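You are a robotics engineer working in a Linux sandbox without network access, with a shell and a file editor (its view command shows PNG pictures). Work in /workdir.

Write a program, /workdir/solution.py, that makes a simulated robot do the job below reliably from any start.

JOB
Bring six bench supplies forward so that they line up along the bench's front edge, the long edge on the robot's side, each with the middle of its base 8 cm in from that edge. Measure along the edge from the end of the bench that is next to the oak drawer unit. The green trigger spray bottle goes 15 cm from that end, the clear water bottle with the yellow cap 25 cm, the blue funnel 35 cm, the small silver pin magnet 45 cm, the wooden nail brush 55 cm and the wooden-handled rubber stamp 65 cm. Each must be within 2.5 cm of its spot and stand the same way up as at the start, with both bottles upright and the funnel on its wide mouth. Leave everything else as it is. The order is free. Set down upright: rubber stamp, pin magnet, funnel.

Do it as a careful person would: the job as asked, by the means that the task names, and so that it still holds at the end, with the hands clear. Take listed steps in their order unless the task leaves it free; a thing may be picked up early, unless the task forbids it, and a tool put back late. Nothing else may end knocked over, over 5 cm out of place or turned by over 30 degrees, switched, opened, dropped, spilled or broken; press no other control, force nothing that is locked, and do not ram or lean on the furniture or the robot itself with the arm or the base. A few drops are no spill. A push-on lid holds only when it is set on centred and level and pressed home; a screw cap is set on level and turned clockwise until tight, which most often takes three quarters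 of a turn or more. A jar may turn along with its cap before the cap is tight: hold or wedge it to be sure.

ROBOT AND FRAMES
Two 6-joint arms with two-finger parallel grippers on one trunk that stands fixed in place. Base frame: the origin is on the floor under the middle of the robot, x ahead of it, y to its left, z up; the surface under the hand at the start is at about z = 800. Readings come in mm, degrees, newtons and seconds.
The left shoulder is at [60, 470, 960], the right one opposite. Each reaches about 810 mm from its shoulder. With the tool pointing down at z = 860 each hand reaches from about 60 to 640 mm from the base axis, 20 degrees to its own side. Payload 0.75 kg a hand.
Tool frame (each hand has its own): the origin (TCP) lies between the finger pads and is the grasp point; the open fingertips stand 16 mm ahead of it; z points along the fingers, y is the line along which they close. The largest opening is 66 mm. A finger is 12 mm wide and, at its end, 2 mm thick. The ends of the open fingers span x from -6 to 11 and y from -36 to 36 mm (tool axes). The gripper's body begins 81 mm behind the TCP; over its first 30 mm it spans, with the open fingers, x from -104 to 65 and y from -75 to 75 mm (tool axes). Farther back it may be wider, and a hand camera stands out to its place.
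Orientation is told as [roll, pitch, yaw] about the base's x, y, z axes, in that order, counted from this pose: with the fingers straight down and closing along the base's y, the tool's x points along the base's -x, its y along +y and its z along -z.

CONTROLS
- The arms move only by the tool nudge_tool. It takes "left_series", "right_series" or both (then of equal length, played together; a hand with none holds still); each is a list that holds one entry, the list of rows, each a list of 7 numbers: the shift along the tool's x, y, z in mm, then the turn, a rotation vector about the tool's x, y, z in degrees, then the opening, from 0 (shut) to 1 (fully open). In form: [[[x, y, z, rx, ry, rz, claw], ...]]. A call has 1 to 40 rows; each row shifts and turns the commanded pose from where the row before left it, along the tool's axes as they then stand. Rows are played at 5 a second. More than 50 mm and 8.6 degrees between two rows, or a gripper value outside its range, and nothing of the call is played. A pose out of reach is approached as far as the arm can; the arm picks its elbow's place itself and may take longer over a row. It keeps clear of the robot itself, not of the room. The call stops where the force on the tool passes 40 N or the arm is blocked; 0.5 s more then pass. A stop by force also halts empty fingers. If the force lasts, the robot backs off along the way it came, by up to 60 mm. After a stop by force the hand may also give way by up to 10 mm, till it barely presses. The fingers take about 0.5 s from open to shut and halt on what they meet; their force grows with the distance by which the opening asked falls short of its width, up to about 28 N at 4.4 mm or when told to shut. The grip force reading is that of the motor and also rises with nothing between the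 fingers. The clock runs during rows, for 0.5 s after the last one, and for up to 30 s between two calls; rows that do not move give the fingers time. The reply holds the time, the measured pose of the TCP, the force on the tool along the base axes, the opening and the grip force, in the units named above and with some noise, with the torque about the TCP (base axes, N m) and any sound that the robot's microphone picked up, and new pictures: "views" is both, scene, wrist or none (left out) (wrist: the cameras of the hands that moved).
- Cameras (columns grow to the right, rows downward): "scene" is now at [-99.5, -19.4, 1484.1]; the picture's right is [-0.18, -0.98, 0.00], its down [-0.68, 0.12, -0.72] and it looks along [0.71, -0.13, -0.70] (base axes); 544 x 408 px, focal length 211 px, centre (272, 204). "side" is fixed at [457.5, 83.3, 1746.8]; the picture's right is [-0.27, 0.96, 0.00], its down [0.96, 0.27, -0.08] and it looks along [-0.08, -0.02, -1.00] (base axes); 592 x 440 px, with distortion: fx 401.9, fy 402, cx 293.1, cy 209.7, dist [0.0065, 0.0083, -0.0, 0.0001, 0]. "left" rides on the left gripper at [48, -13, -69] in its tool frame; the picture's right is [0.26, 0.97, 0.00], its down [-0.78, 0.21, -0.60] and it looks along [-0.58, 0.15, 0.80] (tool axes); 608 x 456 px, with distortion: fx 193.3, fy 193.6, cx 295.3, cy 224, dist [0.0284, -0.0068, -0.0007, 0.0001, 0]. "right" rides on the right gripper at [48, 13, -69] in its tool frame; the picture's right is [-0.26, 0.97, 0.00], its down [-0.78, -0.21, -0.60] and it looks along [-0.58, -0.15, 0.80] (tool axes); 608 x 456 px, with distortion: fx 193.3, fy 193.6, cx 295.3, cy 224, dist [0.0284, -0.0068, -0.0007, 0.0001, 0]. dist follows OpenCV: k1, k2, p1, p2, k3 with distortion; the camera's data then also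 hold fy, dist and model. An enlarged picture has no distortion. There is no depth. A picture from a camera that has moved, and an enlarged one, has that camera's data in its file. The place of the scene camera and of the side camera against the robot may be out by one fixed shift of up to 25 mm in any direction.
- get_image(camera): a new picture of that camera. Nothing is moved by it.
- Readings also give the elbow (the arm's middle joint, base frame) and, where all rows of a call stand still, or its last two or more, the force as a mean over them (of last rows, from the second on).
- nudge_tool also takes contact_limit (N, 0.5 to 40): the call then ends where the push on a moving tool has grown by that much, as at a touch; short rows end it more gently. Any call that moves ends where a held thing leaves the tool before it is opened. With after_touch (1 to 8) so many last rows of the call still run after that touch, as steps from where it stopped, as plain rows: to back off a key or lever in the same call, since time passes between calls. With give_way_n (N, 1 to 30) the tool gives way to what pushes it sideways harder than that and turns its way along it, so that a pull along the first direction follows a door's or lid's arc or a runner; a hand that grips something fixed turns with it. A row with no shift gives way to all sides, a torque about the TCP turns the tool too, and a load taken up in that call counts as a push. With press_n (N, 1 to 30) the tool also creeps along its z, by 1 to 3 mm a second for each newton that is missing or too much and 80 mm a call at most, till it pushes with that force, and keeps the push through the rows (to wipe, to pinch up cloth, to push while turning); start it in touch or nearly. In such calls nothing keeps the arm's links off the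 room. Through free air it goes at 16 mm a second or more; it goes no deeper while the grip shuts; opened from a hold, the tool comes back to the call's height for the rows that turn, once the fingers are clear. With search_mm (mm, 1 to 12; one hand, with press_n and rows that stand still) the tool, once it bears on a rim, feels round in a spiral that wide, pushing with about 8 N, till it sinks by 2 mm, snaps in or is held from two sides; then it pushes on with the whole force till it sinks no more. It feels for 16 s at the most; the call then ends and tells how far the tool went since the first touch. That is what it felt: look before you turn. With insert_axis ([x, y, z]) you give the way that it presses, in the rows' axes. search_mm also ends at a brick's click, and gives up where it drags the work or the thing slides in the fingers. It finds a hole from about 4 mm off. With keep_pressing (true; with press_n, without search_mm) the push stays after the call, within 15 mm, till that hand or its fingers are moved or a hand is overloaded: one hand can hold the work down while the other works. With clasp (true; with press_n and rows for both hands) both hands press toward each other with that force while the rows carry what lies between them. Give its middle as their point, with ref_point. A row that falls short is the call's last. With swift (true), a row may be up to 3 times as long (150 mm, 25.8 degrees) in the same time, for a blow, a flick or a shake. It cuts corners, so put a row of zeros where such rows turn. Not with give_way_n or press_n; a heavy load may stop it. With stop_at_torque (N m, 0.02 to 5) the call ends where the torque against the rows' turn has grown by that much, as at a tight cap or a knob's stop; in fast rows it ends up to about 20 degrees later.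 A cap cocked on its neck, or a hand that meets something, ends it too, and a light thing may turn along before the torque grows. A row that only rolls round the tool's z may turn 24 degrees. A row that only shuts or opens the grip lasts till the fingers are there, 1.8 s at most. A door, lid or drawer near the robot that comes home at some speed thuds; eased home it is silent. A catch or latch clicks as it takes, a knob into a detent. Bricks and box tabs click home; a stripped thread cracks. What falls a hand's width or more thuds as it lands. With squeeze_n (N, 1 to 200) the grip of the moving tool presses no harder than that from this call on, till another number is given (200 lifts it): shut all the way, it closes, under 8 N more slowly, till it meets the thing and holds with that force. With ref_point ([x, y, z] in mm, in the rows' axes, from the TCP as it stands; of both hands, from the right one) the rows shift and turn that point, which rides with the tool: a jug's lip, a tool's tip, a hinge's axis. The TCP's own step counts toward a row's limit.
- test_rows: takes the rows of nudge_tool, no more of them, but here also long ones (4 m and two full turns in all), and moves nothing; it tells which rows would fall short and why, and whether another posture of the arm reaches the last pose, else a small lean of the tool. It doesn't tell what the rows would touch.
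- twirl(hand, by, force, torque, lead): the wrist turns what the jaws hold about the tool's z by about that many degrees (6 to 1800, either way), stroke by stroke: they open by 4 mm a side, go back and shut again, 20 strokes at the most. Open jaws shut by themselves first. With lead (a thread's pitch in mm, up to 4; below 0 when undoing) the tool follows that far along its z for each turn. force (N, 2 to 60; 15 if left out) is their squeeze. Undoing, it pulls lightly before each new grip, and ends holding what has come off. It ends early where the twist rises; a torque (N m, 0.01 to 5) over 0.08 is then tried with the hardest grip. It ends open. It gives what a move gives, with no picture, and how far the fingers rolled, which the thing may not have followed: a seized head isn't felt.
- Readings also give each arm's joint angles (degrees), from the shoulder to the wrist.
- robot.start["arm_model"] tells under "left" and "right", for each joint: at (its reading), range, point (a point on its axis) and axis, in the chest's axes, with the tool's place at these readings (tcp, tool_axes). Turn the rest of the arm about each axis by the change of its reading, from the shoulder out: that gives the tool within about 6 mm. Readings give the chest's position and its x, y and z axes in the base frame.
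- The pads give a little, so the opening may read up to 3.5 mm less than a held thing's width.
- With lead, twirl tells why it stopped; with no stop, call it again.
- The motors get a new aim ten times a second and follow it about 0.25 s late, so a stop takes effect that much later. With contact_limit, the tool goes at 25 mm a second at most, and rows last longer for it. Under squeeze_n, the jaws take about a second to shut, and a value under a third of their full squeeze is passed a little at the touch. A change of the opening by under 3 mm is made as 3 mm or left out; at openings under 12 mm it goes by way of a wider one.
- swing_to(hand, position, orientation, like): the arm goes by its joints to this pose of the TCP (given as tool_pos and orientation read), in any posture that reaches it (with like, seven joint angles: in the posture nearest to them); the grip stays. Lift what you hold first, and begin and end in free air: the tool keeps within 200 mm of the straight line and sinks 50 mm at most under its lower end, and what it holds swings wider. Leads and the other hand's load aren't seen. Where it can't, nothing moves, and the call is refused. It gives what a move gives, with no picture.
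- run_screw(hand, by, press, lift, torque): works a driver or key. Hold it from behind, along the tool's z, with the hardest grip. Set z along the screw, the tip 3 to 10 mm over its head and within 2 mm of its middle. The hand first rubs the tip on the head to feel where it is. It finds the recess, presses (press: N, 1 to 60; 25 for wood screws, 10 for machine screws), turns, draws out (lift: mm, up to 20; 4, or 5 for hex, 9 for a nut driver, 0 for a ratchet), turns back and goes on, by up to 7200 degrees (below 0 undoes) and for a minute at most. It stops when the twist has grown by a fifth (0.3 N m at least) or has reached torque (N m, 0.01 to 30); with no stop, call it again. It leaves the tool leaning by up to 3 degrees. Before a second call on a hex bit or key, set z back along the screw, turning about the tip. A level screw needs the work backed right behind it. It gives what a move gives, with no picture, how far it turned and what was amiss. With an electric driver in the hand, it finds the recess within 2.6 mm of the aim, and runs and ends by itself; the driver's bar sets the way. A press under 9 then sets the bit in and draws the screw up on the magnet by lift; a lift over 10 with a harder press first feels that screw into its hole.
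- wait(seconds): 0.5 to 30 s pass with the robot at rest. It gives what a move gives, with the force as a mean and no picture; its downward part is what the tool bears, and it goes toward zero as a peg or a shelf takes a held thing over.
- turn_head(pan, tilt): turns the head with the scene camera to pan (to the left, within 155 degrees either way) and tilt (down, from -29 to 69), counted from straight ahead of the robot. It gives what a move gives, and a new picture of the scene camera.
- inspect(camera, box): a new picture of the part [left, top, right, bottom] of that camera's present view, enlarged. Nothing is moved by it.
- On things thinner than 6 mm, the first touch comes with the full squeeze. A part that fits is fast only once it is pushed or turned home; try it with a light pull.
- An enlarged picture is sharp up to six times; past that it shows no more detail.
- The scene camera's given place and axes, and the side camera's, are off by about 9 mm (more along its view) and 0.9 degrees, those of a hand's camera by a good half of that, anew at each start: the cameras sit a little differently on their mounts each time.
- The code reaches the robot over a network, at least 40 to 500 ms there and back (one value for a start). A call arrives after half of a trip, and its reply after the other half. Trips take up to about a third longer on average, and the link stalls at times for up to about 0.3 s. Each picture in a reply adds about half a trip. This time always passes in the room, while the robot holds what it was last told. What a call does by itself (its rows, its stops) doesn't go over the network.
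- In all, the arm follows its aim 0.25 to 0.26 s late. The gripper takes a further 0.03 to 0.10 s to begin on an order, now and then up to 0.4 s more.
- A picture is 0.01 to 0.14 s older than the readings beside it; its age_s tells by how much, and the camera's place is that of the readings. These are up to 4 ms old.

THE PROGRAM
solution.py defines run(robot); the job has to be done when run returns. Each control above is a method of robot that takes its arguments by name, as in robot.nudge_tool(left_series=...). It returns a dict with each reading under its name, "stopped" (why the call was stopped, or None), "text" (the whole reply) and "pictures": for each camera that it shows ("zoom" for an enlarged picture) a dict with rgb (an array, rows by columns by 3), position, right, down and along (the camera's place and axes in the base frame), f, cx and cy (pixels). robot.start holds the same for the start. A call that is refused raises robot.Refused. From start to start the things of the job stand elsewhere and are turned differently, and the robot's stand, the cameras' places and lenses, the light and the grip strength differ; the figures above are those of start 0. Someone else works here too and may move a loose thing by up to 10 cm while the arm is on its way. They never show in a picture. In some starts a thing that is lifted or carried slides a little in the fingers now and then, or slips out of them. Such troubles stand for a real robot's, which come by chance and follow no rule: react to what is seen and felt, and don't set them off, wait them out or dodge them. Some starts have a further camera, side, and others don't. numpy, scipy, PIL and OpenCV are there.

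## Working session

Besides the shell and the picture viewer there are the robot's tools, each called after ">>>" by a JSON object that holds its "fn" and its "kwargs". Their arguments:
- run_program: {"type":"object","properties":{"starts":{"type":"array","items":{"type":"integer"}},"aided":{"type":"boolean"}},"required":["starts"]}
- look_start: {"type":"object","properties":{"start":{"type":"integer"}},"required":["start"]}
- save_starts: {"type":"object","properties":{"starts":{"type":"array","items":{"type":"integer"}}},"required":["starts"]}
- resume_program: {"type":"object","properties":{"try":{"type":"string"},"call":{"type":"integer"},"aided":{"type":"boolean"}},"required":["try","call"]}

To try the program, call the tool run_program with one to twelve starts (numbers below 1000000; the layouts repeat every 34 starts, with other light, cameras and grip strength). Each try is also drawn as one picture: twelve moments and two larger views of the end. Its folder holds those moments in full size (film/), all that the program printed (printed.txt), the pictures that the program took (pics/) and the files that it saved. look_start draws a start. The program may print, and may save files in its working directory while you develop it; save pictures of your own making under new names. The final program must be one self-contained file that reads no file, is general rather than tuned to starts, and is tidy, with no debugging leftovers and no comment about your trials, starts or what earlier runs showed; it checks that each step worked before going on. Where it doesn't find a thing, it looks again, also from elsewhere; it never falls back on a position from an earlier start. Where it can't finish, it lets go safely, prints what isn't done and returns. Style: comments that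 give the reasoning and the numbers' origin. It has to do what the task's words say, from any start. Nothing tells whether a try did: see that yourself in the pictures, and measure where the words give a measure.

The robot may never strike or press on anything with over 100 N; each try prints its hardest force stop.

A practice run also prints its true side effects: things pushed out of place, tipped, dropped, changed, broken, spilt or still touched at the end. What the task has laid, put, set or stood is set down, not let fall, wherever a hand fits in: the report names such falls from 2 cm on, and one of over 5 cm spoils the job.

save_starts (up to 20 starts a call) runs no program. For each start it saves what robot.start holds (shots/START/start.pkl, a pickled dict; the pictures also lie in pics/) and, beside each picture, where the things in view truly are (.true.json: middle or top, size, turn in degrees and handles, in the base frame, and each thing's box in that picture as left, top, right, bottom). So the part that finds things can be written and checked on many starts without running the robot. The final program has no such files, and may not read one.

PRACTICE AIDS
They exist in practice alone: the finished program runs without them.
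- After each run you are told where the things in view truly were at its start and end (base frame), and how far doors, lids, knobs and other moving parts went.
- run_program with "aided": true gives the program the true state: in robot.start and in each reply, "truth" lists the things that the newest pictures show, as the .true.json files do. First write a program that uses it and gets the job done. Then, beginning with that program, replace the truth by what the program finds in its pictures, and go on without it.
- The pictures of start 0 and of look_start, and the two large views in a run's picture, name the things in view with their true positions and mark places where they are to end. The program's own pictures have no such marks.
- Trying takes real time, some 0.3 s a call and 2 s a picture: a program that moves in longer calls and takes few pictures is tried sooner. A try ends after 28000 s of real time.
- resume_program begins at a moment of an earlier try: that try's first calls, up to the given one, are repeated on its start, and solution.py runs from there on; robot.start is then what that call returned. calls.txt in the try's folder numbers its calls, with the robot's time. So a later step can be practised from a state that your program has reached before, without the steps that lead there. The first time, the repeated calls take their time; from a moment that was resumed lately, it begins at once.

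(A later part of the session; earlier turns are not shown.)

```bash
cd /workdir; cat > tbl.py <<'E'
import json,pickle,glob,os,sys
import numpy as np
def truth(s):
    T={}
    for f in glob.glob(f'shots/{s}/pics/*.true.json'):
        for t in json.load(open(f))['things']:
            T[t['name']]=t
    return T
if __name__=='__main__':
  for s in range(40):
    T=truth(s); st=pickle.load(open(f'shots/{s}/start.pkl','rb'))
    print(s, list(st['pictures']), 'head',st['head pan, tilt'], 'L',st['left_tool_pos'],'R',st['right_tool_pos'])
    for n,t in sorted(T.items()):
        if n in('lid','spray bottle trigger'): continue
        print('    ',n,t['centre'],t.get('size'),t.get('yaw'),t.get('tilt'))
E
python3 tbl.py
```

```text
0 ['scene', 'right', 'left', 'side'] head [-10.3, 44.1] L [304.4, 181.6, 1076.6] R [347.2, -68.5, 1017.0]
     funnel [669.0, 150.0, 862.0] [135.0, 115.0, 125.0] 0.0 0
     laminate bench [810.0, 750.0, 400.0] [2200.0, 1080.0, 800.0] -90.0 0
     nail brush [438.0, 161.0, 817.0] [95.0, 36.0, 34.0] -90.0 0
     rubber stamp [488.0, 177.0, 839.0] [62.0, 32.0, 78.0] -90.0 0
     steel pin magnet [618.0, 276.0, 813.0] [22.0, 22.0, 26.0] 164.0 0
     trigger spray bottle [487.0, -179.0, 912.0] [99.0, 52.0, 225.0] -90.0 0
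     water bottle [550.0, -10.0, 906.0] [64.0, 64.0, 213.0] -90.0 0
1 ['scene', 'right', 'left', 'side'] head [-12.3, 38.5] L [262.4, 125.5, 1077.3] R [341.3, -92.1, 1016.8]
     funnel [650.0, 70.0, 862.0] [135.0, 115.0, 125.0] -90.0 0
     laminate bench [810.0, 700.0, 400.0] [2200.0, 1080.0, 800.0] -90.0 0
     nail brush [372.0, 85.0, 817.0] [95.0, 36.0, 34.0] -90.0 0
     rubber stamp [585.0, 244.0, 839.0] [62.0, 32.0, 78.0] -90.0 0
     steel pin magnet [497.0, 188.0, 813.0] [22.0, 22.0, 26.0] 177.0 0
     trigger spray bottle [536.0, -201.0, 912.0] [99.0, 52.0, 225.0] -90.0 0
     water bottle [550.0, -60.0, 906.0] [64.0, 64.0, 213.0] -90.0 0
2 ['scene', 'right', 'left', 'side'] head [3.1, 55.9] L [327.9, 134.9, 1018.4] R [338.4, -103.7, 1017.9]
     funnel [600.0, 70.0, 862.0] [135.0, 115.0, 125.0] -90.0 0
     laminate bench [760.0, 700.0, 400.0] [2200.0, 1080.0, 800.0] -90.0 0
     measuring jug [700.0, -270.0, 872.0] [173.0, 120.0, 145.0] -90.0 0
     nail brush [342.0, 108.0, 817.0] [95.0, 36.0, 34.0] -90.0 0
     rubber stamp [630.0, 199.0, 839.0] [62.0, 32.0, 78.0] -90.0 0
     steel pin magnet [431.0, 151.0, 813.0] [22.0, 22.0, 26.0] -173.0 0
     trigger spray bottle [504.0, -208.0, 912.0] [99.0, 52.0, 225.0] -90.0 0
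     water bottle [494.0, -2.0, 906.0] [64.0, 64.0, 213.0] -90.0 0
3 ['scene', 'right', 'left', 'side'] head [8.7, 53.8] L [299.7, 190.0, 1107.2] R [288.5, -32.6, 1061.7]
     funnel [650.0, 120.0, 862.0] [135.0, 115.0, 125.0] -90.0 0
     laminate bench [810.0, 750.0, 400.0] [2200.0, 1080.0, 800.0] -90.0 0
     nail brush [515.0, 187.0, 817.0] [95.0, 36.0, 34.0] -90.0 0
     rubber stamp [491.0, 383.0, 839.0] [62.0, 32.0, 78.0] -90.0 0
     steel pin magnet [506.0, 272.0, 813.0] [22.0, 22.0, 26.0] -30.0 0
     trigger spray bottle [463.0, -109.0, 912.0] [99.0, 52.0, 225.0] -90.0 0
     water bottle [550.0, -10.0, 906.0] [64.0, 64.0, 213.0] -90.0 0
4 ['scene', 'right', 'left', 'side'] head [7.1, 42.0] L [357.8, 216.8, 1047.5] R [279.7, -75.8, 1080.6]
     big amethyst cluster [612.0, 477.0, 829.0] [89.0, 60.0, 42.0] -90.0 0
     funnel [650.0, 70.0, 862.0] [135.0, 115.0, 125.0] -90.0 0
     laminate bench [810.0, 700.0, 400.0] [2200.0, 1080.0, 800.0] -90.0 0
     nail brush [360.0, 48.0, 817.0] [95.0, 36.0, 34.0] -90.0 0
     rubber stamp [581.0, 361.0, 839.0] [62.0, 32.0, 78.0] -90.0 0
     steel pin magnet [444.0, 208.0, 813.0] [22.0, 22.0, 26.0] -151.0 0
     trigger spray bottle [597.0, -244.0, 912.0] [99.0, 52.0, 225.0] -90.0 0
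     water bottle [550.0, -60.0, 906.0] [64.0, 64.0, 213.0] -90.0 0
5 ['scene', 'right', 'left', 'side'] head [-4.8, 47.9] L [291.6, 200.7, 1135.3] R [342.4, -89.2, 1018.0]
     funnel [650.0, 120.0, 862.0] [135.0, 115.0, 125.0] -90.0 0
     laminate bench [810.0, 750.0, 400.0] [2200.0, 1080.0, 800.0] -90.0 0
     nail brush [411.0, 138.0, 817.0] [95.0, 36.0, 34.0] -90.0 0
     rubber stamp [606.0, 404.0, 839.0] [62.0, 32.0, 78.0] -90.0 0
     steel pin magnet [478.0, 120.0, 813.0] [22.0, 22.0, 26.0] 124.0 0
     trigger spray bottle [623.0, -160.0, 912.0] [99.0, 52.0, 225.0] -90.0 0
     water bottle [550.0, -10.0, 906.0] [64.0, 64.0, 213.0] -90.0 0
6 ['scene', 'right', 'left', 'side'] head [11.7, 50.5] L [293.8, 198.6, 1101.6] R [341.7, -92.0, 1017.2]
     funnel [700.0, 170.0, 862.0] [135.0, 115.0, 125.0] -90.0 0
     laminate bench [860.0, 800.0, 400.0] [2200.0, 1080.0, 800.0] -90.0 0
     nail brush [564.0, 19.0, 817.0] [95.0, 36.0, 34.0] -90.0 0
     rubber stamp [618.0, 328.0, 839.0] [62.0, 32.0, 78.0] -90.0 0
     steel pin magnet [553.0, 296.0, 813.0] [22.0, 22.0, 26.0] 109.0 0
     trigger spray bottle [518.0, -123.0, 912.0] [99.0, 52.0, 225.0] -90.0 0
     water bottle [627.0, 48.0, 906.0] [64.0, 64.0, 213.0] 180.0 0
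7 ['scene', 'right', 'left', 'side'] head [-1.6, 45.3] L [328.6, 131.2, 1018.0] R [327.8, -133.8, 1017.8]
     funnel [600.0, 70.0, 862.0] [135.0, 115.0, 125.0] -90.0 0
     laminate bench [760.0, 700.0, 400.0] [2200.0, 1080.0, 800.0] -90.0 0
     measuring jug [700.0, -270.0, 872.0] [173.0, 120.0, 145.0] -90.0 0
     nail brush [354.0, 69.0, 817.0] [95.0, 36.0, 34.0] -90.0 0
     rubber stamp [528.0, 318.0, 839.0] [62.0, 32.0, 78.0] -90.0 0
     steel pin magnet [394.0, 154.0, 813.0] [22.0, 22.0, 26.0] -39.0 0
     trigger spray bottle [443.0, -260.0, 912.0] [99.0, 52.0, 225.0] -90.0 0
     water bottle [500.0, -60.0, 906.0] [64.0, 64.0, 213.0] -90.0 0
8 ['scene', 'right', 'left', 'side'] head [0.9, 42.1] L [344.0, 300.6, 1063.3] R [348.8, -60.2, 1017.0]
     big amethyst cluster [562.0, 577.0, 829.0] [89.0, 60.0, 42.0] -90.0 0
     funnel [598.0, 171.0, 862.0] [135.0, 115.0, 125.0] -180.0 0
     laminate bench [760.0, 800.0, 400.0] [2200.0, 1080.0, 800.0] -90.0 0
     measuring jug [700.0, -170.0, 872.0] [173.0, 120.0, 145.0] -90.0 0
     nail brush [352.0, 225.0, 817.0] [95.0, 36.0, 34.0] -90.0 0
     pale amethyst [609.0, 559.0, 829.0] [53.0, 41.0, 41.0] -90.0 0
     rubber stamp [640.0, 332.0, 839.0] [62.0, 32.0, 78.0] -90.0 0
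     steel pin magnet [490.0, 338.0, 813.0] [22.0, 22.0, 26.0] -46.0 0
     trigger spray bottle [428.0, -35.0, 912.0] [99.0, 52.0, 225.0] -90.0 0
     water bottle [500.0, 40.0, 906.0] [64.0, 64.0, 213.0] -90.0 0
9 ['scene', 'right', 'left', 'side'] head [14.5, 52.3] L [385.2, 247.4, 1049.9] R [282.4, -65.5, 1063.7]
     funnel [700.0, 170.0, 862.0] [135.0, 115.0, 125.0] -90.0 0
     laminate bench [860.0, 800.0, 400.0] [2200.0, 1080.0, 800.0] -90.0 0
     nail brush [440.0, 159.0, 817.0] [95.0, 36.0, 34.0] -90.0 0
     rubber stamp [585.0, 191.0, 839.0] [62.0, 32.0, 78.0] -90.0 0
     steel pin magnet [627.0, 270.0, 813.0] [22.0, 22.0, 26.0] -161.0 0
     trigger spray bottle [498.0, -7.0, 912.0] [99.0, 52.0, 225.0] -90.0 0
     water bottle [600.0, 40.0, 906.0] [64.0, 64.0, 213.0] -90.0 0
10 ['scene', 'right', 'left', 'side'] head [1.4, 47.1] L [299.2, 190.2, 1083.3] R [331.8, -123.6, 1018.3]
     funnel [600.0, 70.0, 862.0] [135.0, 115.0, 125.0] -90.0 0
     laminate bench [760.0, 700.0, 400.0] [2200.0, 1080.0, 800.0] -90.0 0
     measuring jug [700.0, -270.0, 872.0] [173.0, 120.0, 145.0] -90.0 0
     nail brush [406.0, 47.0, 817.0] [95.0, 36.0, 34.0] -90.0 0
     rubber stamp [405.0, 325.0, 839.0] [62.0, 32.0, 78.0] -90.0 0
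     steel pin magnet [620.0, 189.0, 813.0] [22.0, 22.0, 26.0] -11.0 0
     trigger spray bottle [509.0, -146.0, 912.0] [99.0, 52.0, 225.0] -90.0 0
     water bottle [385.0, -99.0, 906.0] [64.0, 64.0, 213.0] -180.0 0
11 ['scene', 'right', 'left', 'side'] head [-1.3, 44.8] L [401.6, 272.7, 1058.4] R [276.0, -87.4, 1091.2]
     big amethyst cluster [612.0, 527.0, 829.0] [89.0, 60.0, 42.0] -90.0 0
     funnel [635.0, 126.0, 862.0] [135.0, 115.0, 125.0] 90.0 0
     laminate bench [810.0, 750.0, 400.0] [2200.0, 1080.0, 800.0] -90.0 0
     long dark amethyst [655.0, 559.0, 824.0] [85.0, 68.0, 32.0] -90.0 0
     nail brush [368.0, 43.0, 817.0] [95.0, 36.0, 34.0] -90.0 0
     pale amethyst [659.0, 509.0, 829.0] [53.0, 41.0, 41.0] -90.0 0
     rubber stamp [462.0, 409.0, 839.0] [62.0, 32.0, 78.0] -90.0 0
     small dark amethyst [683.0, 501.0, 818.0] [36.0, 22.0, 21.0] -90.0 0
     steel pin magnet [630.0, 241.0, 813.0] [22.0, 22.0, 26.0] -155.0 0
     trigger spray bottle [528.0, -136.0, 912.0] [99.0, 52.0, 225.0] -90.0 0
     water bottle [550.0, -10.0, 906.0] [64.0, 64.0, 213.0] -90.0 0
12 ['scene', 'right', 'left', 'side'] head [2.4, 39.9] L [309.9, 281.8, 1131.6] R [353.5, -16.2, 1017.0]
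     funnel [650.0, 170.0, 862.0] [135.0, 115.0, 125.0] -90.0 0
     laminate bench [810.0, 800.0, 400.0] [2200.0, 1080.0, 800.0] -90.0 0
     measuring jug [750.0, -170.0, 872.0] [173.0, 120.0, 145.0] -90.0 0
     nail brush [489.0, 215.0, 817.0] [95.0, 36.0, 34.0] -90.0 0
     rubber stamp [652.0, 344.0, 839.0] [62.0, 32.0, 78.0] -90.0 0
     steel pin magnet [440.0, 254.0, 813.0] [22.0, 22.0, 26.0] -24.0 0
     trigger spray bottle [492.0, -54.0, 912.0] [99.0, 52.0, 225.0] -90.0 0
     water bottle [504.0, 48.0, 906.0] [64.0, 64.0, 213.0] 90.0 0
13 ['scene', 'right', 'left', 'side'] head [-11.2, 41.5] L [396.9, 280.0, 1049.6] R [340.8, -95.2, 1017.9]
     big amethyst cluster [612.0, 527.0, 829.0] [89.0, 60.0, 42.0] -90.0 0
     funnel [650.0, 120.0, 862.0] [135.0, 115.0, 125.0] -90.0 0
     laminate bench [810.0, 750.0, 400.0] [2200.0, 1080.0, 800.0] -90.0 0
     long dark amethyst [655.0, 559.0, 824.0] [85.0, 68.0, 32.0] -90.0 0
     nail brush [363.0, 58.0, 817.0] [95.0, 36.0, 34.0] -90.0 0
     rubber stamp [531.0, 232.0, 839.0] [62.0, 32.0, 78.0] -90.0 0
     steel pin magnet [531.0, 158.0, 813.0] [22.0, 22.0, 26.0] -23.0 0
     trigger spray bottle [630.0, -146.0, 912.0] [99.0, 52.0, 225.0] -90.0 0
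     water bottle [493.0, -53.0, 906.0] [64.0, 64.0, 213.0] -89.0 0
14 ['scene', 'right', 'left', 'side'] head [-15.7, 37.0] L [313.5, 164.9, 1086.6] R [330.4, -127.1, 1018.0]
     funnel [650.0, 70.0, 862.0] [135.0, 115.0, 125.0] -90.0 0
     laminate bench [810.0, 700.0, 400.0] [2200.0, 1080.0, 800.0] -90.0 0
     nail brush [390.0, 12.0, 817.0] [95.0, 36.0, 34.0] -90.0 0
     rubber stamp [676.0, 272.0, 839.0] [62.0, 32.0, 78.0] -90.0 0
     steel pin magnet [617.0, 253.0, 813.0] [22.0, 22.0, 26.0] -26.0 0
     trigger spray bottle [538.0, -265.0, 912.0] [99.0, 52.0, 225.0] -90.0 0
     water bottle [465.0, -112.0, 906.0] [64.0, 64.0, 213.0] 179.0 0
15 ['scene', 'right', 'left', 'side'] head [-8.8, 37.8] L [356.9, 218.3, 1059.8] R [342.4, -89.9, 1017.5]
     funnel [700.0, 120.0, 862.0] [135.0, 115.0, 125.0] -90.0 0
     laminate bench [860.0, 750.0, 400.0] [2200.0, 1080.0, 800.0] -90.0 0
     nail brush [477.0, 128.0, 817.0] [95.0, 36.0, 34.0] -90.0 0
     rubber stamp [540.0, 287.0, 839.0] [62.0, 32.0, 78.0] -90.0 0
     steel pin magnet [530.0, 175.0, 813.0] [22.0, 22.0, 26.0] 42.0 0
     trigger spray bottle [505.0, -181.0, 912.0] [99.0, 52.0, 225.0] -90.0 0
     water bottle [600.0, -10.0, 906.0] [64.0, 64.0, 213.0] -90.0 0
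16 ['scene', 'right', 'left', 'side'] head [4.1, 52.5] L [298.3, 191.9, 1094.1] R [326.2, -137.6, 1017.9]
     funnel [650.0, 120.0, 862.0] [135.0, 115.0, 125.0] -90.0 0
     laminate bench [810.0, 750.0, 400.0] [2200.0, 1080.0, 800.0] -90.0 0
     nail brush [458.0, -42.0, 817.0] [95.0, 36.0, 34.0] -90.0 0
     rubber stamp [468.0, 169.0, 839.0] [62.0, 32.0, 78.0] -90.0 0
     steel pin magnet [619.0, 243.0, 813.0] [22.0, 22.0, 26.0] 104.0 0
     trigger spray bottle [566.0, -227.0, 912.0] [99.0, 52.0, 225.0] -90.0 0
     water bottle [550.0, -10.0, 906.0] [64.0, 64.0, 213.0] -90.0 0
17 ['scene', 'right', 'left', 'side'] head [-1.0, 45.6] L [374.4, 326.2, 1077.4] R [346.9, -71.4, 1038.4]
     big amethyst cluster [612.0, 577.0, 829.0] [89.0, 60.0, 42.0] -90.0 0
     funnel [650.0, 170.0, 862.0] [135.0, 115.0, 125.0] -90.0 0
     laminate bench [810.0, 800.0, 400.0] [2200.0, 1080.0, 800.0] -90.0 0
     measuring jug [750.0, -170.0, 872.0] [173.0, 120.0, 145.0] -90.0 0
     nail brush [415.0, 89.0, 817.0] [95.0, 36.0, 34.0] -90.0 0
     pale amethyst [659.0, 559.0, 829.0] [53.0, 41.0, 41.0] -90.0 0
     rubber stamp [603.0, 379.0, 839.0] [62.0, 32.0, 78.0] -90.0 0
     steel pin magnet [518.0, 144.0, 813.0] [22.0, 22.0, 26.0] 27.0 0
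     trigger spray bottle [447.0, -124.0, 912.0] [99.0, 52.0, 225.0] -90.0 0
     water bottle [619.0, 10.0, 906.0] [64.0, 64.0, 213.0] 90.0 0
18 ['scene', 'right', 'left', 'side'] head [-5.2, 50.6] L [400.6, 256.7, 1053.0] R [353.2, -23.0, 1016.0]
     funnel [700.0, 170.0, 862.0] [135.0, 115.0, 125.0] -90.0 0
     laminate bench [860.0, 800.0, 400.0] [2200.0, 1080.0, 800.0] -90.0 0
     nail brush [414.0, 105.0, 817.0] [95.0, 36.0, 34.0] -90.0 0
     rubber stamp [594.0, 357.0, 839.0] [62.0, 32.0, 78.0] -90.0 0
     steel pin magnet [527.0, 301.0, 813.0] [22.0, 22.0, 26.0] -119.0 0
     trigger spray bottle [498.0, -129.0, 912.0] [99.0, 52.0, 225.0] -90.0 0
     water bottle [600.0, 40.0, 906.0] [64.0, 64.0, 213.0] -90.0 0
19 ['scene', 'right', 'left', 'side'] head [3.5, 39.7] L [360.6, 299.2, 1071.2] R [283.6, -60.7, 1069.6]
     big amethyst cluster [612.0, 527.0, 829.0] [89.0, 60.0, 42.0] -90.0 0
     funnel [641.0, 241.0, 862.0] [135.0, 115.0, 125.0] -180.0 0
     laminate bench [810.0, 750.0, 400.0] [2200.0, 1080.0, 800.0] -90.0 0
     nail brush [357.0, 107.0, 817.0] [95.0, 36.0, 34.0] -90.0 0
     pale amethyst [659.0, 509.0, 829.0] [53.0, 41.0, 41.0] -90.0 0
     rubber stamp [433.0, 369.0, 839.0] [62.0, 32.0, 78.0] -90.0 0
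     steel pin magnet [652.0, 120.0, 813.0] [22.0, 22.0, 26.0] -98.0 0
     trigger spray bottle [474.0, -88.0, 912.0] [99.0, 52.0, 225.0] -90.0 0
     water bottle [550.0, -10.0, 906.0] [64.0, 64.0, 213.0] -90.0 0
20 ['scene', 'right', 'left', 'side'] head [11.5, 43.9] L [411.3, 340.7, 1068.1] R [289.8, -6.9, 1017.0]
     big amethyst cluster [612.0, 577.0, 829.0] [89.0, 60.0, 42.0] -90.0 0
     funnel [638.0, 195.0, 862.0] [135.0, 115.0, 125.0] 0.0 0
     laminate bench [810.0, 800.0, 400.0] [2200.0, 1080.0, 800.0] -90.0 0
     long dark amethyst [655.0, 609.0, 824.0] [85.0, 68.0, 32.0] -90.0 0
     nail brush [534.0, 247.0, 817.0] [95.0, 36.0, 34.0] -90.0 0
     pale amethyst [659.0, 559.0, 829.0] [53.0, 41.0, 41.0] -90.0 0
     rubber stamp [492.0, 400.0, 839.0] [62.0, 32.0, 78.0] -90.0 0
     small bismuth bar [603.0, 649.0, 812.0] [20.0, 11.0, 7.0] -90.0 0
     small dark amethyst [683.0, 551.0, 818.0] [36.0, 22.0, 21.0] -90.0 0
     steel pin magnet [584.0, 387.0, 813.0] [22.0, 22.0, 26.0] -39.0 0
     trigger spray bottle [488.0, -74.0, 912.0] [99.0, 52.0, 225.0] -90.0 0
     water bottle [550.0, 40.0, 906.0] [64.0, 64.0, 213.0] -90.0 0
21 ['scene', 'right', 'left', 'side'] head [0.6, 38.3] L [354.5, 266.2, 1043.7] R [287.2, -40.5, 1080.4]
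     funnel [700.0, 170.0, 862.0] [135.0, 115.0, 125.0] -90.0 0
     laminate bench [860.0, 800.0, 400.0] [2200.0, 1080.0, 800.0] -90.0 0
     nail brush [455.0, 158.0, 817.0] [95.0, 36.0, 34.0] -90.0 0
     rubber stamp [541.0, 350.0, 839.0] [62.0, 32.0, 78.0] -90.0 0
     steel pin magnet [501.0, 234.0, 813.0] [22.0, 22.0, 26.0] 133.0 0
     trigger spray bottle [568.0, -130.0, 912.0] [99.0, 52.0, 225.0] -90.0 0
     water bottle [617.0, 35.0, 906.0] [64.0, 64.0, 213.0] 1.0 0
22 ['scene', 'right', 'left', 'side'] head [-9.4, 37.3] L [319.4, 152.9, 1045.4] R [328.2, -133.4, 1044.3]
     funnel [650.0, 70.0, 862.0] [135.0, 115.0, 125.0] -90.0 0
     laminate bench [810.0, 700.0, 400.0] [2200.0, 1080.0, 800.0] -90.0 0
     nail brush [546.0, 53.0, 817.0] [95.0, 36.0, 34.0] -90.0 0
     rubber stamp [520.0, 314.0, 839.0] [62.0, 32.0, 78.0] -90.0 0
     steel pin magnet [444.0, 46.0, 813.0] [22.0, 22.0, 26.0] -125.0 0
     trigger spray bottle [465.0, -113.0, 912.0] [99.0, 52.0, 225.0] -90.0 0
     water bottle [550.0, -60.0, 906.0] [64.0, 64.0, 213.0] -90.0 0
23 ['scene', 'right', 'left', 'side'] head [-15.6, 53.2] L [333.4, 253.1, 1072.8] R [282.8, -64.7, 1047.8]
     big amethyst cluster [562.0, 527.0, 829.0] [89.0, 60.0, 42.0] -90.0 0
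     funnel [600.0, 120.0, 862.0] [135.0, 115.0, 125.0] -90.0 0
     laminate bench [760.0, 750.0, 400.0] [2200.0, 1080.0, 800.0] -90.0 0
     nail brush [448.0, 189.0, 817.0] [95.0, 36.0, 34.0] -90.0 0
     pale amethyst [609.0, 509.0, 829.0] [53.0, 41.0, 41.0] -90.0 0
     rubber stamp [402.0, 218.0, 839.0] [62.0, 32.0, 78.0] -90.0 0
     steel pin magnet [397.0, 106.0, 813.0] [22.0, 22.0, 26.0] 68.0 0
     trigger spray bottle [580.0, -71.0, 912.0] [99.0, 52.0, 225.0] -90.0 0
     water bottle [500.0, -10.0, 906.0] [64.0, 64.0, 213.0] -90.0 0
24 ['scene', 'right', 'left', 'side'] head [4.3, 53.9] L [410.7, 226.0, 1018.6] R [344.8, -78.3, 1017.8]
     big amethyst cluster [612.0, 527.0, 829.0] [89.0, 60.0, 42.0] -90.0 0
     field-found fluorite [798.0, 204.0, 818.0] [42.0, 36.0, 28.0] -90.0 0
     field-found quartz [796.0, 296.0, 818.0] [50.0, 35.0, 28.0] -90.0 0
     funnel [650.0, 120.0, 862.0] [135.0, 115.0, 125.0] -90.0 0
     laminate bench [810.0, 750.0, 400.0] [2200.0, 1080.0, 800.0] -90.0 0
     measuring jug [750.0, -220.0, 872.0] [173.0, 120.0, 145.0] -90.0 0
     nail brush [427.0, -6.0, 817.0] [95.0, 36.0, 34.0] -90.0 0
     pale amethyst [659.0, 509.0, 829.0] [53.0, 41.0, 41.0] -90.0 0
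     rubber stamp [458.0, 195.0, 839.0] [62.0, 32.0, 78.0] -90.0 0
     steel pin magnet [637.0, 251.0, 813.0] [22.0, 22.0, 26.0] 157.0 0
     trigger spray bottle [448.0, -176.0, 912.0] [99.0, 52.0, 225.0] -90.0 0
     water bottle [550.0, -10.0, 906.0] [64.0, 64.0, 213.0] -90.0 0
25 ['scene', 'right', 'left', 'side'] head [-7.0, 45.4] L [379.6, 231.9, 1045.7] R [327.3, -134.7, 1017.6]
     big amethyst cluster [612.0, 477.0, 829.0] [89.0, 60.0, 42.0] -90.0 0
     funnel [650.0, 70.0, 862.0] [135.0, 115.0, 125.0] -90.0 0
     laminate bench [810.0, 700.0, 400.0] [2200.0, 1080.0, 800.0] -90.0 0
     nail brush [443.0, 43.0, 817.0] [95.0, 36.0, 34.0] -90.0 0
     pale amethyst [659.0, 459.0, 829.0] [53.0, 41.0, 41.0] -90.0 0
     rubber stamp [597.0, 238.0, 839.0] [62.0, 32.0, 78.0] -90.0 0
     steel pin magnet [470.0, 276.0, 813.0] [22.0, 22.0, 26.0] 173.0 0
     trigger spray bottle [582.0, -182.0, 912.0] [99.0, 52.0, 225.0] -90.0 0
     water bottle [550.0, -60.0, 906.0] [64.0, 64.0, 213.0] -90.0 0
26 ['scene', 'right', 'left', 'side'] head [-9.5, 41.3] L [390.9, 257.2, 1044.2] R [282.0, -68.9, 1050.2]
     big amethyst cluster [562.0, 477.0, 829.0] [89.0, 60.0, 42.0] -90.0 0
     bismuth crystal [572.0, 556.0, 816.0] [23.0, 30.0, 15.0] -90.0 0
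     funnel [595.0, 58.0, 862.0] [135.0, 115.0, 125.0] 90.0 0
     grey and purple jasper [669.0, 471.0, 822.0] [78.0, 61.0, 27.0] -90.0 0
     laminate bench [760.0, 700.0, 400.0] [2200.0, 1080.0, 800.0] -90.0 0
     long dark amethyst [605.0, 509.0, 824.0] [85.0, 68.0, 32.0] -90.0 0
     nail brush [434.0, 82.0, 817.0] [95.0, 36.0, 34.0] -90.0 0
     pale amethyst [609.0, 459.0, 829.0] [53.0, 41.0, 41.0] -90.0 0
     rubber stamp [557.0, 338.0, 839.0] [62.0, 32.0, 78.0] -90.0 0
     small bismuth bar [553.0, 549.0, 812.0] [20.0, 11.0, 7.0] -90.0 0
     small dark amethyst [633.0, 451.0, 818.0] [36.0, 22.0, 21.0] -90.0 0
     steel pin magnet [445.0, 237.0, 813.0] [22.0, 22.0, 26.0] -51.0 0
     trigger spray bottle [388.0, -173.0, 912.0] [99.0, 52.0, 225.0] -90.0 0
     water bottle [500.0, -60.0, 906.0] [64.0, 64.0, 213.0] -90.0 0
27 ['scene', 'right', 'left', 'side'] head [-8.0, 43.3] L [270.3, 105.9, 1065.5] R [332.9, -120.5, 1041.7]
     funnel [650.0, 70.0, 862.0] [135.0, 115.0, 125.0] -90.0 0
     laminate bench [810.0, 700.0, 400.0] [2200.0, 1080.0, 800.0] -90.0 0
     nail brush [419.0, 117.0, 817.0] [95.0, 36.0, 34.0] -90.0 0
     rubber stamp [576.0, 340.0, 839.0] [62.0, 32.0, 78.0] -90.0 0
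     steel pin magnet [487.0, 88.0, 813.0] [22.0, 22.0, 26.0] 27.0 0
     trigger spray bottle [431.0, -202.0, 912.0] [99.0, 52.0, 225.0] -90.0 0
     water bottle [609.0, -114.0, 906.0] [64.0, 64.0, 213.0] 90.0 0
28 ['scene', 'right', 'left', 'side'] head [-12.6, 37.4] L [320.5, 151.4, 1057.2] R [270.1, -105.7, 1081.6]
     funnel [650.0, 70.0, 862.0] [135.0, 115.0, 125.0] -90.0 0
     laminate bench [810.0, 700.0, 400.0] [2200.0, 1080.0, 800.0] -90.0 0
     nail brush [481.0, 19.0, 817.0] [95.0, 36.0, 34.0] -90.0 0
     rubber stamp [589.0, 298.0, 839.0] [62.0, 32.0, 78.0] -90.0 0
     steel pin magnet [439.0, 118.0, 813.0] [22.0, 22.0, 26.0] 21.0 0
     trigger spray bottle [633.0, -151.0, 912.0] [99.0, 52.0, 225.0] -90.0 0
     water bottle [550.0, -60.0, 906.0] [64.0, 64.0, 213.0] -90.0 0
29 ['scene', 'right', 'left', 'side'] head [-8.7, 40.1] L [312.3, 167.7, 1103.4] R [330.2, -126.7, 1017.6]
     funnel [629.0, 129.0, 862.0] [135.0, 115.0, 125.0] 90.0 0
     laminate bench [760.0, 700.0, 400.0] [2200.0, 1080.0, 800.0] -90.0 0
     measuring jug [700.0, -270.0, 872.0] [173.0, 120.0, 145.0] -90.0 0
     nail brush [366.0, 105.0, 817.0] [95.0, 36.0, 34.0] -90.0 0
     rubber stamp [517.0, 276.0, 839.0] [62.0, 32.0, 78.0] -90.0 0
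     steel pin magnet [449.0, 216.0, 813.0] [22.0, 22.0, 26.0] 133.0 0
     trigger spray bottle [580.0, -145.0, 912.0] [99.0, 52.0, 225.0] -90.0 0
     water bottle [500.0, -60.0, 906.0] [64.0, 64.0, 213.0] -90.0 0
30 ['scene', 'right', 'left', 'side'] head [1.6, 51.9] L [321.8, 268.0, 1074.9] R [354.0, -10.3, 1015.8]
     funnel [650.0, 170.0, 862.0] [135.0, 115.0, 125.0] -90.0 0
     laminate bench [810.0, 800.0, 400.0] [2200.0, 1080.0, 800.0] -90.0 0
     measuring jug [750.0, -170.0, 872.0] [173.0, 120.0, 145.0] -90.0 0
     nail brush [407.0, 81.0, 817.0] [95.0, 36.0, 34.0] -90.0 0
     rubber stamp [512.0, 455.0, 839.0] [62.0, 32.0, 78.0] -90.0 0
     steel pin magnet [490.0, 308.0, 813.0] [22.0, 22.0, 26.0] -121.0 0
     trigger spray bottle [426.0, -62.0, 912.0] [99.0, 52.0, 225.0] -90.0 0
     water bottle [548.0, -15.0, 906.0] [64.0, 64.0, 213.0] -90.0 0
31 ['scene', 'right', 'left', 'side'] head [-1.1, 51.9] L [369.1, 293.1, 1044.1] R [288.6, -25.1, 1051.5]
     big amethyst cluster [612.0, 577.0, 829.0] [89.0, 60.0, 42.0] -90.0 0
     funnel [650.0, 170.0, 862.0] [135.0, 115.0, 125.0] -90.0 0
     laminate bench [810.0, 800.0, 400.0] [2200.0, 1080.0, 800.0] -90.0 0
     nail brush [454.0, 129.0, 817.0] [95.0, 36.0, 34.0] -90.0 0
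     pale amethyst [659.0, 559.0, 829.0] [53.0, 41.0, 41.0] -90.0 0
     rubber stamp [467.0, 287.0, 839.0] [62.0, 32.0, 78.0] -90.0 0
     steel pin magnet [603.0, 300.0, 813.0] [22.0, 22.0, 26.0] -173.0 0
     trigger spray bottle [618.0, -77.0, 912.0] [99.0, 52.0, 225.0] -90.0 0
     water bottle [550.0, 40.0, 906.0] [64.0, 64.0, 213.0] -90.0 0
32 ['scene', 'right', 'left', 'side'] head [-12.7, 37.1] L [264.5, 118.8, 1068.2] R [343.6, -84.1, 1017.3]
     funnel [600.0, 70.0, 862.0] [135.0, 115.0, 125.0] -90.0 0
     laminate bench [760.0, 700.0, 400.0] [2200.0, 1080.0, 800.0] -90.0 0
     measuring jug [700.0, -270.0, 872.0] [173.0, 120.0, 145.0] -90.0 0
     nail brush [459.0, 107.0, 817.0] [95.0, 36.0, 34.0] -90.0 0
     rubber stamp [512.0, 332.0, 839.0] [62.0, 32.0, 78.0] -90.0 0
     steel pin magnet [382.0, 186.0, 813.0] [22.0, 22.0, 26.0] -120.0 0
     trigger spray bottle [584.0, -103.0, 912.0] [99.0, 52.0, 225.0] -90.0 0
     water bottle [500.0, -60.0, 906.0] [64.0, 64.0, 213.0] -90.0 0
33 ['scene', 'right', 'left', 'side'] head [-12.4, 39.4] L [268.1, 111.0, 1089.9] R [324.8, -142.0, 1018.7]
     funnel [600.0, 70.0, 862.0] [135.0, 115.0, 125.0] -90.0 0
     laminate bench [760.0, 700.0, 400.0] [2200.0, 1080.0, 800.0] -90.0 0
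     measuring jug [700.0, -270.0, 872.0] [173.0, 120.0, 145.0] -90.0 0
     nail brush [437.0, 156.0, 817.0] [95.0, 36.0, 34.0] -90.0 0
     rubber stamp [526.0, 202.0, 839.0] [62.0, 32.0, 78.0] -90.0 0
     steel pin magnet [435.0, 73.0, 813.0] [22.0, 22.0, 26.0] -5.0 0
     trigger spray bottle [566.0, -271.0, 912.0] [99.0, 52.0, 225.0] -90.0 0
     water bottle [500.0, -60.0, 906.0] [64.0, 64.0, 213.0] -90.0 0
34 ['scene', 'right', 'left', 'side'] head [6.4, 55.2] L [365.0, 204.0, 1018.4] R [347.1, -69.1, 1016.9]
     funnel [669.0, 150.0, 862.0] [135.0, 115.0, 125.0] 0.0 0
     laminate bench [810.0, 750.0, 400.0] [2200.0, 1080.0, 800.0] -90.0 0
     nail brush [438.0, 161.0, 817.0] [95.0, 36.0, 34.0] -90.0 0
     rubber stamp [488.0, 177.0, 839.0] [62.0, 32.0, 78.0] -90.0 0
     steel pin magnet [618.0, 276.0, 813.0] [22.0, 22.0, 26.0] 164.0 0
     trigger spray bottle [487.0, -179.0, 912.0] [99.0, 52.0, 225.0] -90.0 0
     water bottle [550.0, -10.0, 906.0] [64.0, 64.0, 213.0] -90.0 0
35 ['scene', 'right', 'left', 'side'] head [-1.3, 56.3] L [324.9, 141.2, 1018.5] R [342.3, -90.3, 1017.1]
     funnel [650.0, 70.0, 862.0] [135.0, 115.0, 125.0] -90.0 0
     laminate bench [810.0, 700.0, 400.0] [2200.0, 1080.0, 800.0] -90.0 0
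     nail brush [372.0, 85.0, 817.0] [95.0, 36.0, 34.0] -90.0 0
     rubber stamp [585.0, 244.0, 839.0] [62.0, 32.0, 78.0] -90.0 0
     steel pin magnet [497.0, 188.0, 813.0] [22.0, 22.0, 26.0] 177.0 0
     trigger spray bottle [536.0, -201.0, 912.0] [99.0, 52.0, 225.0] -90.0 0
     water bottle [550.0, -60.0, 906.0] [64.0, 64.0, 213.0] -90.0 0
36 ['scene', 'right', 'left', 'side'] head [-14.2, 51.4] L [369.6, 196.2, 1018.2] R [333.7, -117.5, 1018.1]
     big amethyst cluster [562.0, 477.0, 829.0] [89.0, 60.0, 42.0] -90.0 0
     field-found fluorite [748.0, 155.0, 818.0] [42.0, 36.0, 28.0] -90.0 0
     field-found quartz [746.0, 246.0, 818.0] [50.0, 35.0, 28.0] -90.0 0
     funnel [600.0, 70.0, 862.0] [135.0, 115.0, 125.0] -90.0 0
     laminate bench [760.0, 700.0, 400.0] [2200.0, 1080.0, 800.0] -90.0 0
     long dark amethyst [605.0, 509.0, 824.0] [85.0, 68.0, 32.0] -90.0 0
     measuring jug [700.0, -270.0, 872.0] [173.0, 120.0, 145.0] -90.0 0
     nail brush [342.0, 108.0, 817.0] [95.0, 36.0, 34.0] -90.0 0
     pale amethyst [609.0, 459.0, 829.0] [53.0, 41.0, 41.0] -90.0 0
     rubber stamp [630.0, 199.0, 839.0] [62.0, 32.0, 78.0] -90.0 0
     small bismuth bar [553.0, 549.0, 812.0] [20.0, 11.0, 7.0] -90.0 0
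     steel pin magnet [431.0, 151.0, 813.0] [22.0, 22.0, 26.0] -173.0 0
     trigger spray bottle [504.0, -208.0, 912.0] [99.0, 52.0, 225.0] -90.0 0
     water bottle [494.0, -2.0, 906.0] [64.0, 64.0, 213.0] -90.0 0
37 ['scene', 'right', 'left', 'side'] head [-1.3, 47.7] L [288.4, 206.6, 1120.3] R [283.2, -63.2, 1077.4]
     funnel [650.0, 120.0, 862.0] [135.0, 115.0, 125.0] -90.0 0
     laminate bench [810.0, 750.0, 400.0] [2200.0, 1080.0, 800.0] -90.0 0
     nail brush [515.0, 187.0, 817.0] [95.0, 36.0, 34.0] -90.0 0
     rubber stamp [491.0, 383.0, 839.0] [62.0, 32.0, 78.0] -90.0 0
     steel pin magnet [506.0, 272.0, 813.0] [22.0, 22.0, 26.0] -30.0 0
     trigger spray bottle [463.0, -109.0, 912.0] [99.0, 52.0, 225.0] -90.0 0
     water bottle [550.0, -10.0, 906.0] [64.0, 64.0, 213.0] -90.0 0
38 ['scene', 'right', 'left', 'side'] head [0.6, 52.5] L [367.3, 200.6, 1019.5] R [331.6, -124.1, 1018.3]
     big amethyst cluster [612.0, 477.0, 829.0] [89.0, 60.0, 42.0] -90.0 0
     funnel [650.0, 70.0, 862.0] [135.0, 115.0, 125.0] -90.0 0
     laminate bench [810.0, 700.0, 400.0] [2200.0, 1080.0, 800.0] -90.0 0
     nail brush [360.0, 48.0, 817.0] [95.0, 36.0, 34.0] -90.0 0
     pale amethyst [659.0, 459.0, 829.0] [53.0, 41.0, 41.0] -90.0 0
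     rubber stamp [581.0, 361.0, 839.0] [62.0, 32.0, 78.0] -90.0 0
     steel pin magnet [444.0, 208.0, 813.0] [22.0, 22.0, 26.0] -151.0 0
     trigger spray bottle [597.0, -244.0, 912.0] [99.0, 52.0, 225.0] -90.0 0
     water bottle [550.0, -60.0, 906.0] [64.0, 64.0, 213.0] -90.0 0
39 ['scene', 'right', 'left', 'side'] head [5.9, 55.3] L [378.8, 273.3, 1061.7] R [346.5, -72.2, 1017.7]
     big amethyst cluster [612.0, 527.0, 829.0] [89.0, 60.0, 42.0] -90.0 0
     funnel [650.0, 120.0, 862.0] [135.0, 115.0, 125.0] -90.0 0
     laminate bench [810.0, 750.0, 400.0] [2200.0, 1080.0, 800.0] -90.0 0
     nail brush [411.0, 138.0, 817.0] [95.0, 36.0, 34.0] -90.0 0
     pale amethyst [659.0, 509.0, 829.0] [53.0, 41.0, 41.0] -90.0 0
     rubber stamp [606.0, 404.0, 839.0] [62.0, 32.0, 78.0] -90.0 0
     steel pin magnet [478.0, 120.0, 813.0] [22.0, 22.0, 26.0] 123.0 0
     trigger spray bottle [623.0, -160.0, 912.0] [99.0, 52.0, 225.0] -90.0 0
     water bottle [550.0, -10.0, 906.0] [64.0, 64.0, 213.0] -90.0 0
```

```bash
cd /workdir; cat > mos.py <<'E'
import cv2,numpy as np,sys
def mosaic(ims,cols,out=None,scale=1.0,labels=None):
    h=max(i.shape[0] for i in ims); w=max(i.shape[1] for i in ims)
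    rows=(len(ims)+cols-1)//cols
    M=np.zeros((rows*h,cols*w,3),np.uint8)
    for k,i in enumerate(ims):
        r,c=divmod(k,cols); M[r*h:r*h+i.shape[0],c*w:c*w+i.shape[1]]=i
        if labels: cv2.putText(M,str(labels[k]),(c*w+3,r*h+16),0,0.55,(0,255,255),2)
    if scale!=1: M=cv2.resize(M,None,fx=scale,fy=scale,interpolation=cv2.INTER_AREA if scale<1 else cv2.INTER_CUBIC)
    if out: cv2.imwrite(out,M)
    return M
if __name__=='__main__':
    out=sys.argv[1]; cols=int(sys.argv[2]); sc=float(sys.argv[3])
    mosaic([cv2.imread(f) for f in sys.argv[4:]],cols,out,sc,[f[-22:] for f in sys.argv[4:]])
E
mkdir -p v; python3 - <<'E'
import pickle,cv2
from mos import mosaic
S=[1,2,6,8,10,13]
ims=[pickle.load(open(f'shots/{s}/start.pkl','rb'))['pictures']['side']['rgb'][...,::-1] for s in S]
mosaic(ims,3,'v/a.png',labels=S)
ims=[pickle.load(open(f'shots/{s}/start.pkl','rb'))['pictures']['scene']['rgb'][...,::-1] for s in S]
mosaic(ims,3,'v/b.png',labels=S)
for s in range(0,40,3):
    p=pickle.load(open(f'shots/{s}/start.pkl','rb'))['pictures']
    print(s,[(c,p[c]['rgb'].shape[:2],p[c]['f'],p[c]['position'].round().tolist()) for c in ['scene','side']],p['left']['f'],p['left']['rgb'].shape)
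E
```

```text
0 [('scene', (408, 544), 210.8, [-100.0, -19.0, 1484.0]), ('side', (440, 592), 401.9, [458.0, 83.0, 1747.0])] 193.3 (456, 608, 3)
3 [('scene', (408, 544), 212.1, [-112.0, 14.0, 1467.0]), ('side', (440, 592), 611.2, [633.0, -26.0, 2074.0])] 193.3 (456, 608, 3)
6 [('scene', (408, 544), 205.9, [-108.0, 20.0, 1472.0]), ('side', (440, 592), 537.0, [269.0, 313.0, 1672.0])] 193.3 (456, 608, 3)
9 [('scene', (408, 544), 215.0, [-112.0, 25.0, 1469.0]), ('side', (440, 592), 611.2, [47.0, 44.0, 2002.0])] 193.3 (456, 608, 3)
12 [('scene', (408, 544), 221.9, [-93.0, 5.0, 1492.0]), ('side', (440, 592), 412.6, [652.0, 225.0, 1713.0])] 193.3 (456, 608, 3)
15 [('scene', (408, 544), 254.4, [-92.0, -18.0, 1496.0]), ('side', (440, 592), 453.3, [430.0, 114.0, 1724.0])] 193.3 (456, 608, 3)
18 [('scene', (408, 544), 281.9, [-107.0, -9.0, 1472.0]), ('side', (440, 592), 611.2, [773.0, 338.0, 2014.0])] 193.3 (456, 608, 3)
21 [('scene', (408, 544), 243.0, [-91.0, 1.0, 1496.0]), ('side', (440, 592), 435.2, [478.0, 156.0, 1732.0])] 193.3 (456, 608, 3)
24 [('scene', (408, 544), 253.3, [-112.0, 7.0, 1466.0]), ('side', (440, 592), 509.3, [154.0, -20.0, 1708.0])] 193.3 (456, 608, 3)
27 [('scene', (408, 544), 280.2, [-98.0, -15.0, 1486.0]), ('side', (440, 592), 463.3, [694.0, 133.0, 1702.0])] 193.3 (456, 608, 3)
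30 [('scene', (408, 544), 274.7, [-108.0, 3.0, 1470.0]), ('side', (440, 592), 494.1, [583.0, -21.0, 1723.0])] 193.3 (456, 608, 3)
33 [('scene', (408, 544), 246.1, [-95.0, -25.0, 1493.0]), ('side', (440, 592), 500.2, [83.0, -116.0, 1718.0])] 193.3 (456, 608, 3)
36 [('scene', (408, 544), 275.0, [-111.0, -24.0, 1471.0]), ('side', (440, 592), 449.4, [166.0, 6.0, 1740.0])] 193.3 (456, 608, 3)
39 [('scene', (408, 544), 225.0, [-114.0, 10.0, 1464.0]), ('side', (440, 592), 611.2, [51.0, 313.0, 2080.0])] 193.3 (456, 608, 3)
```

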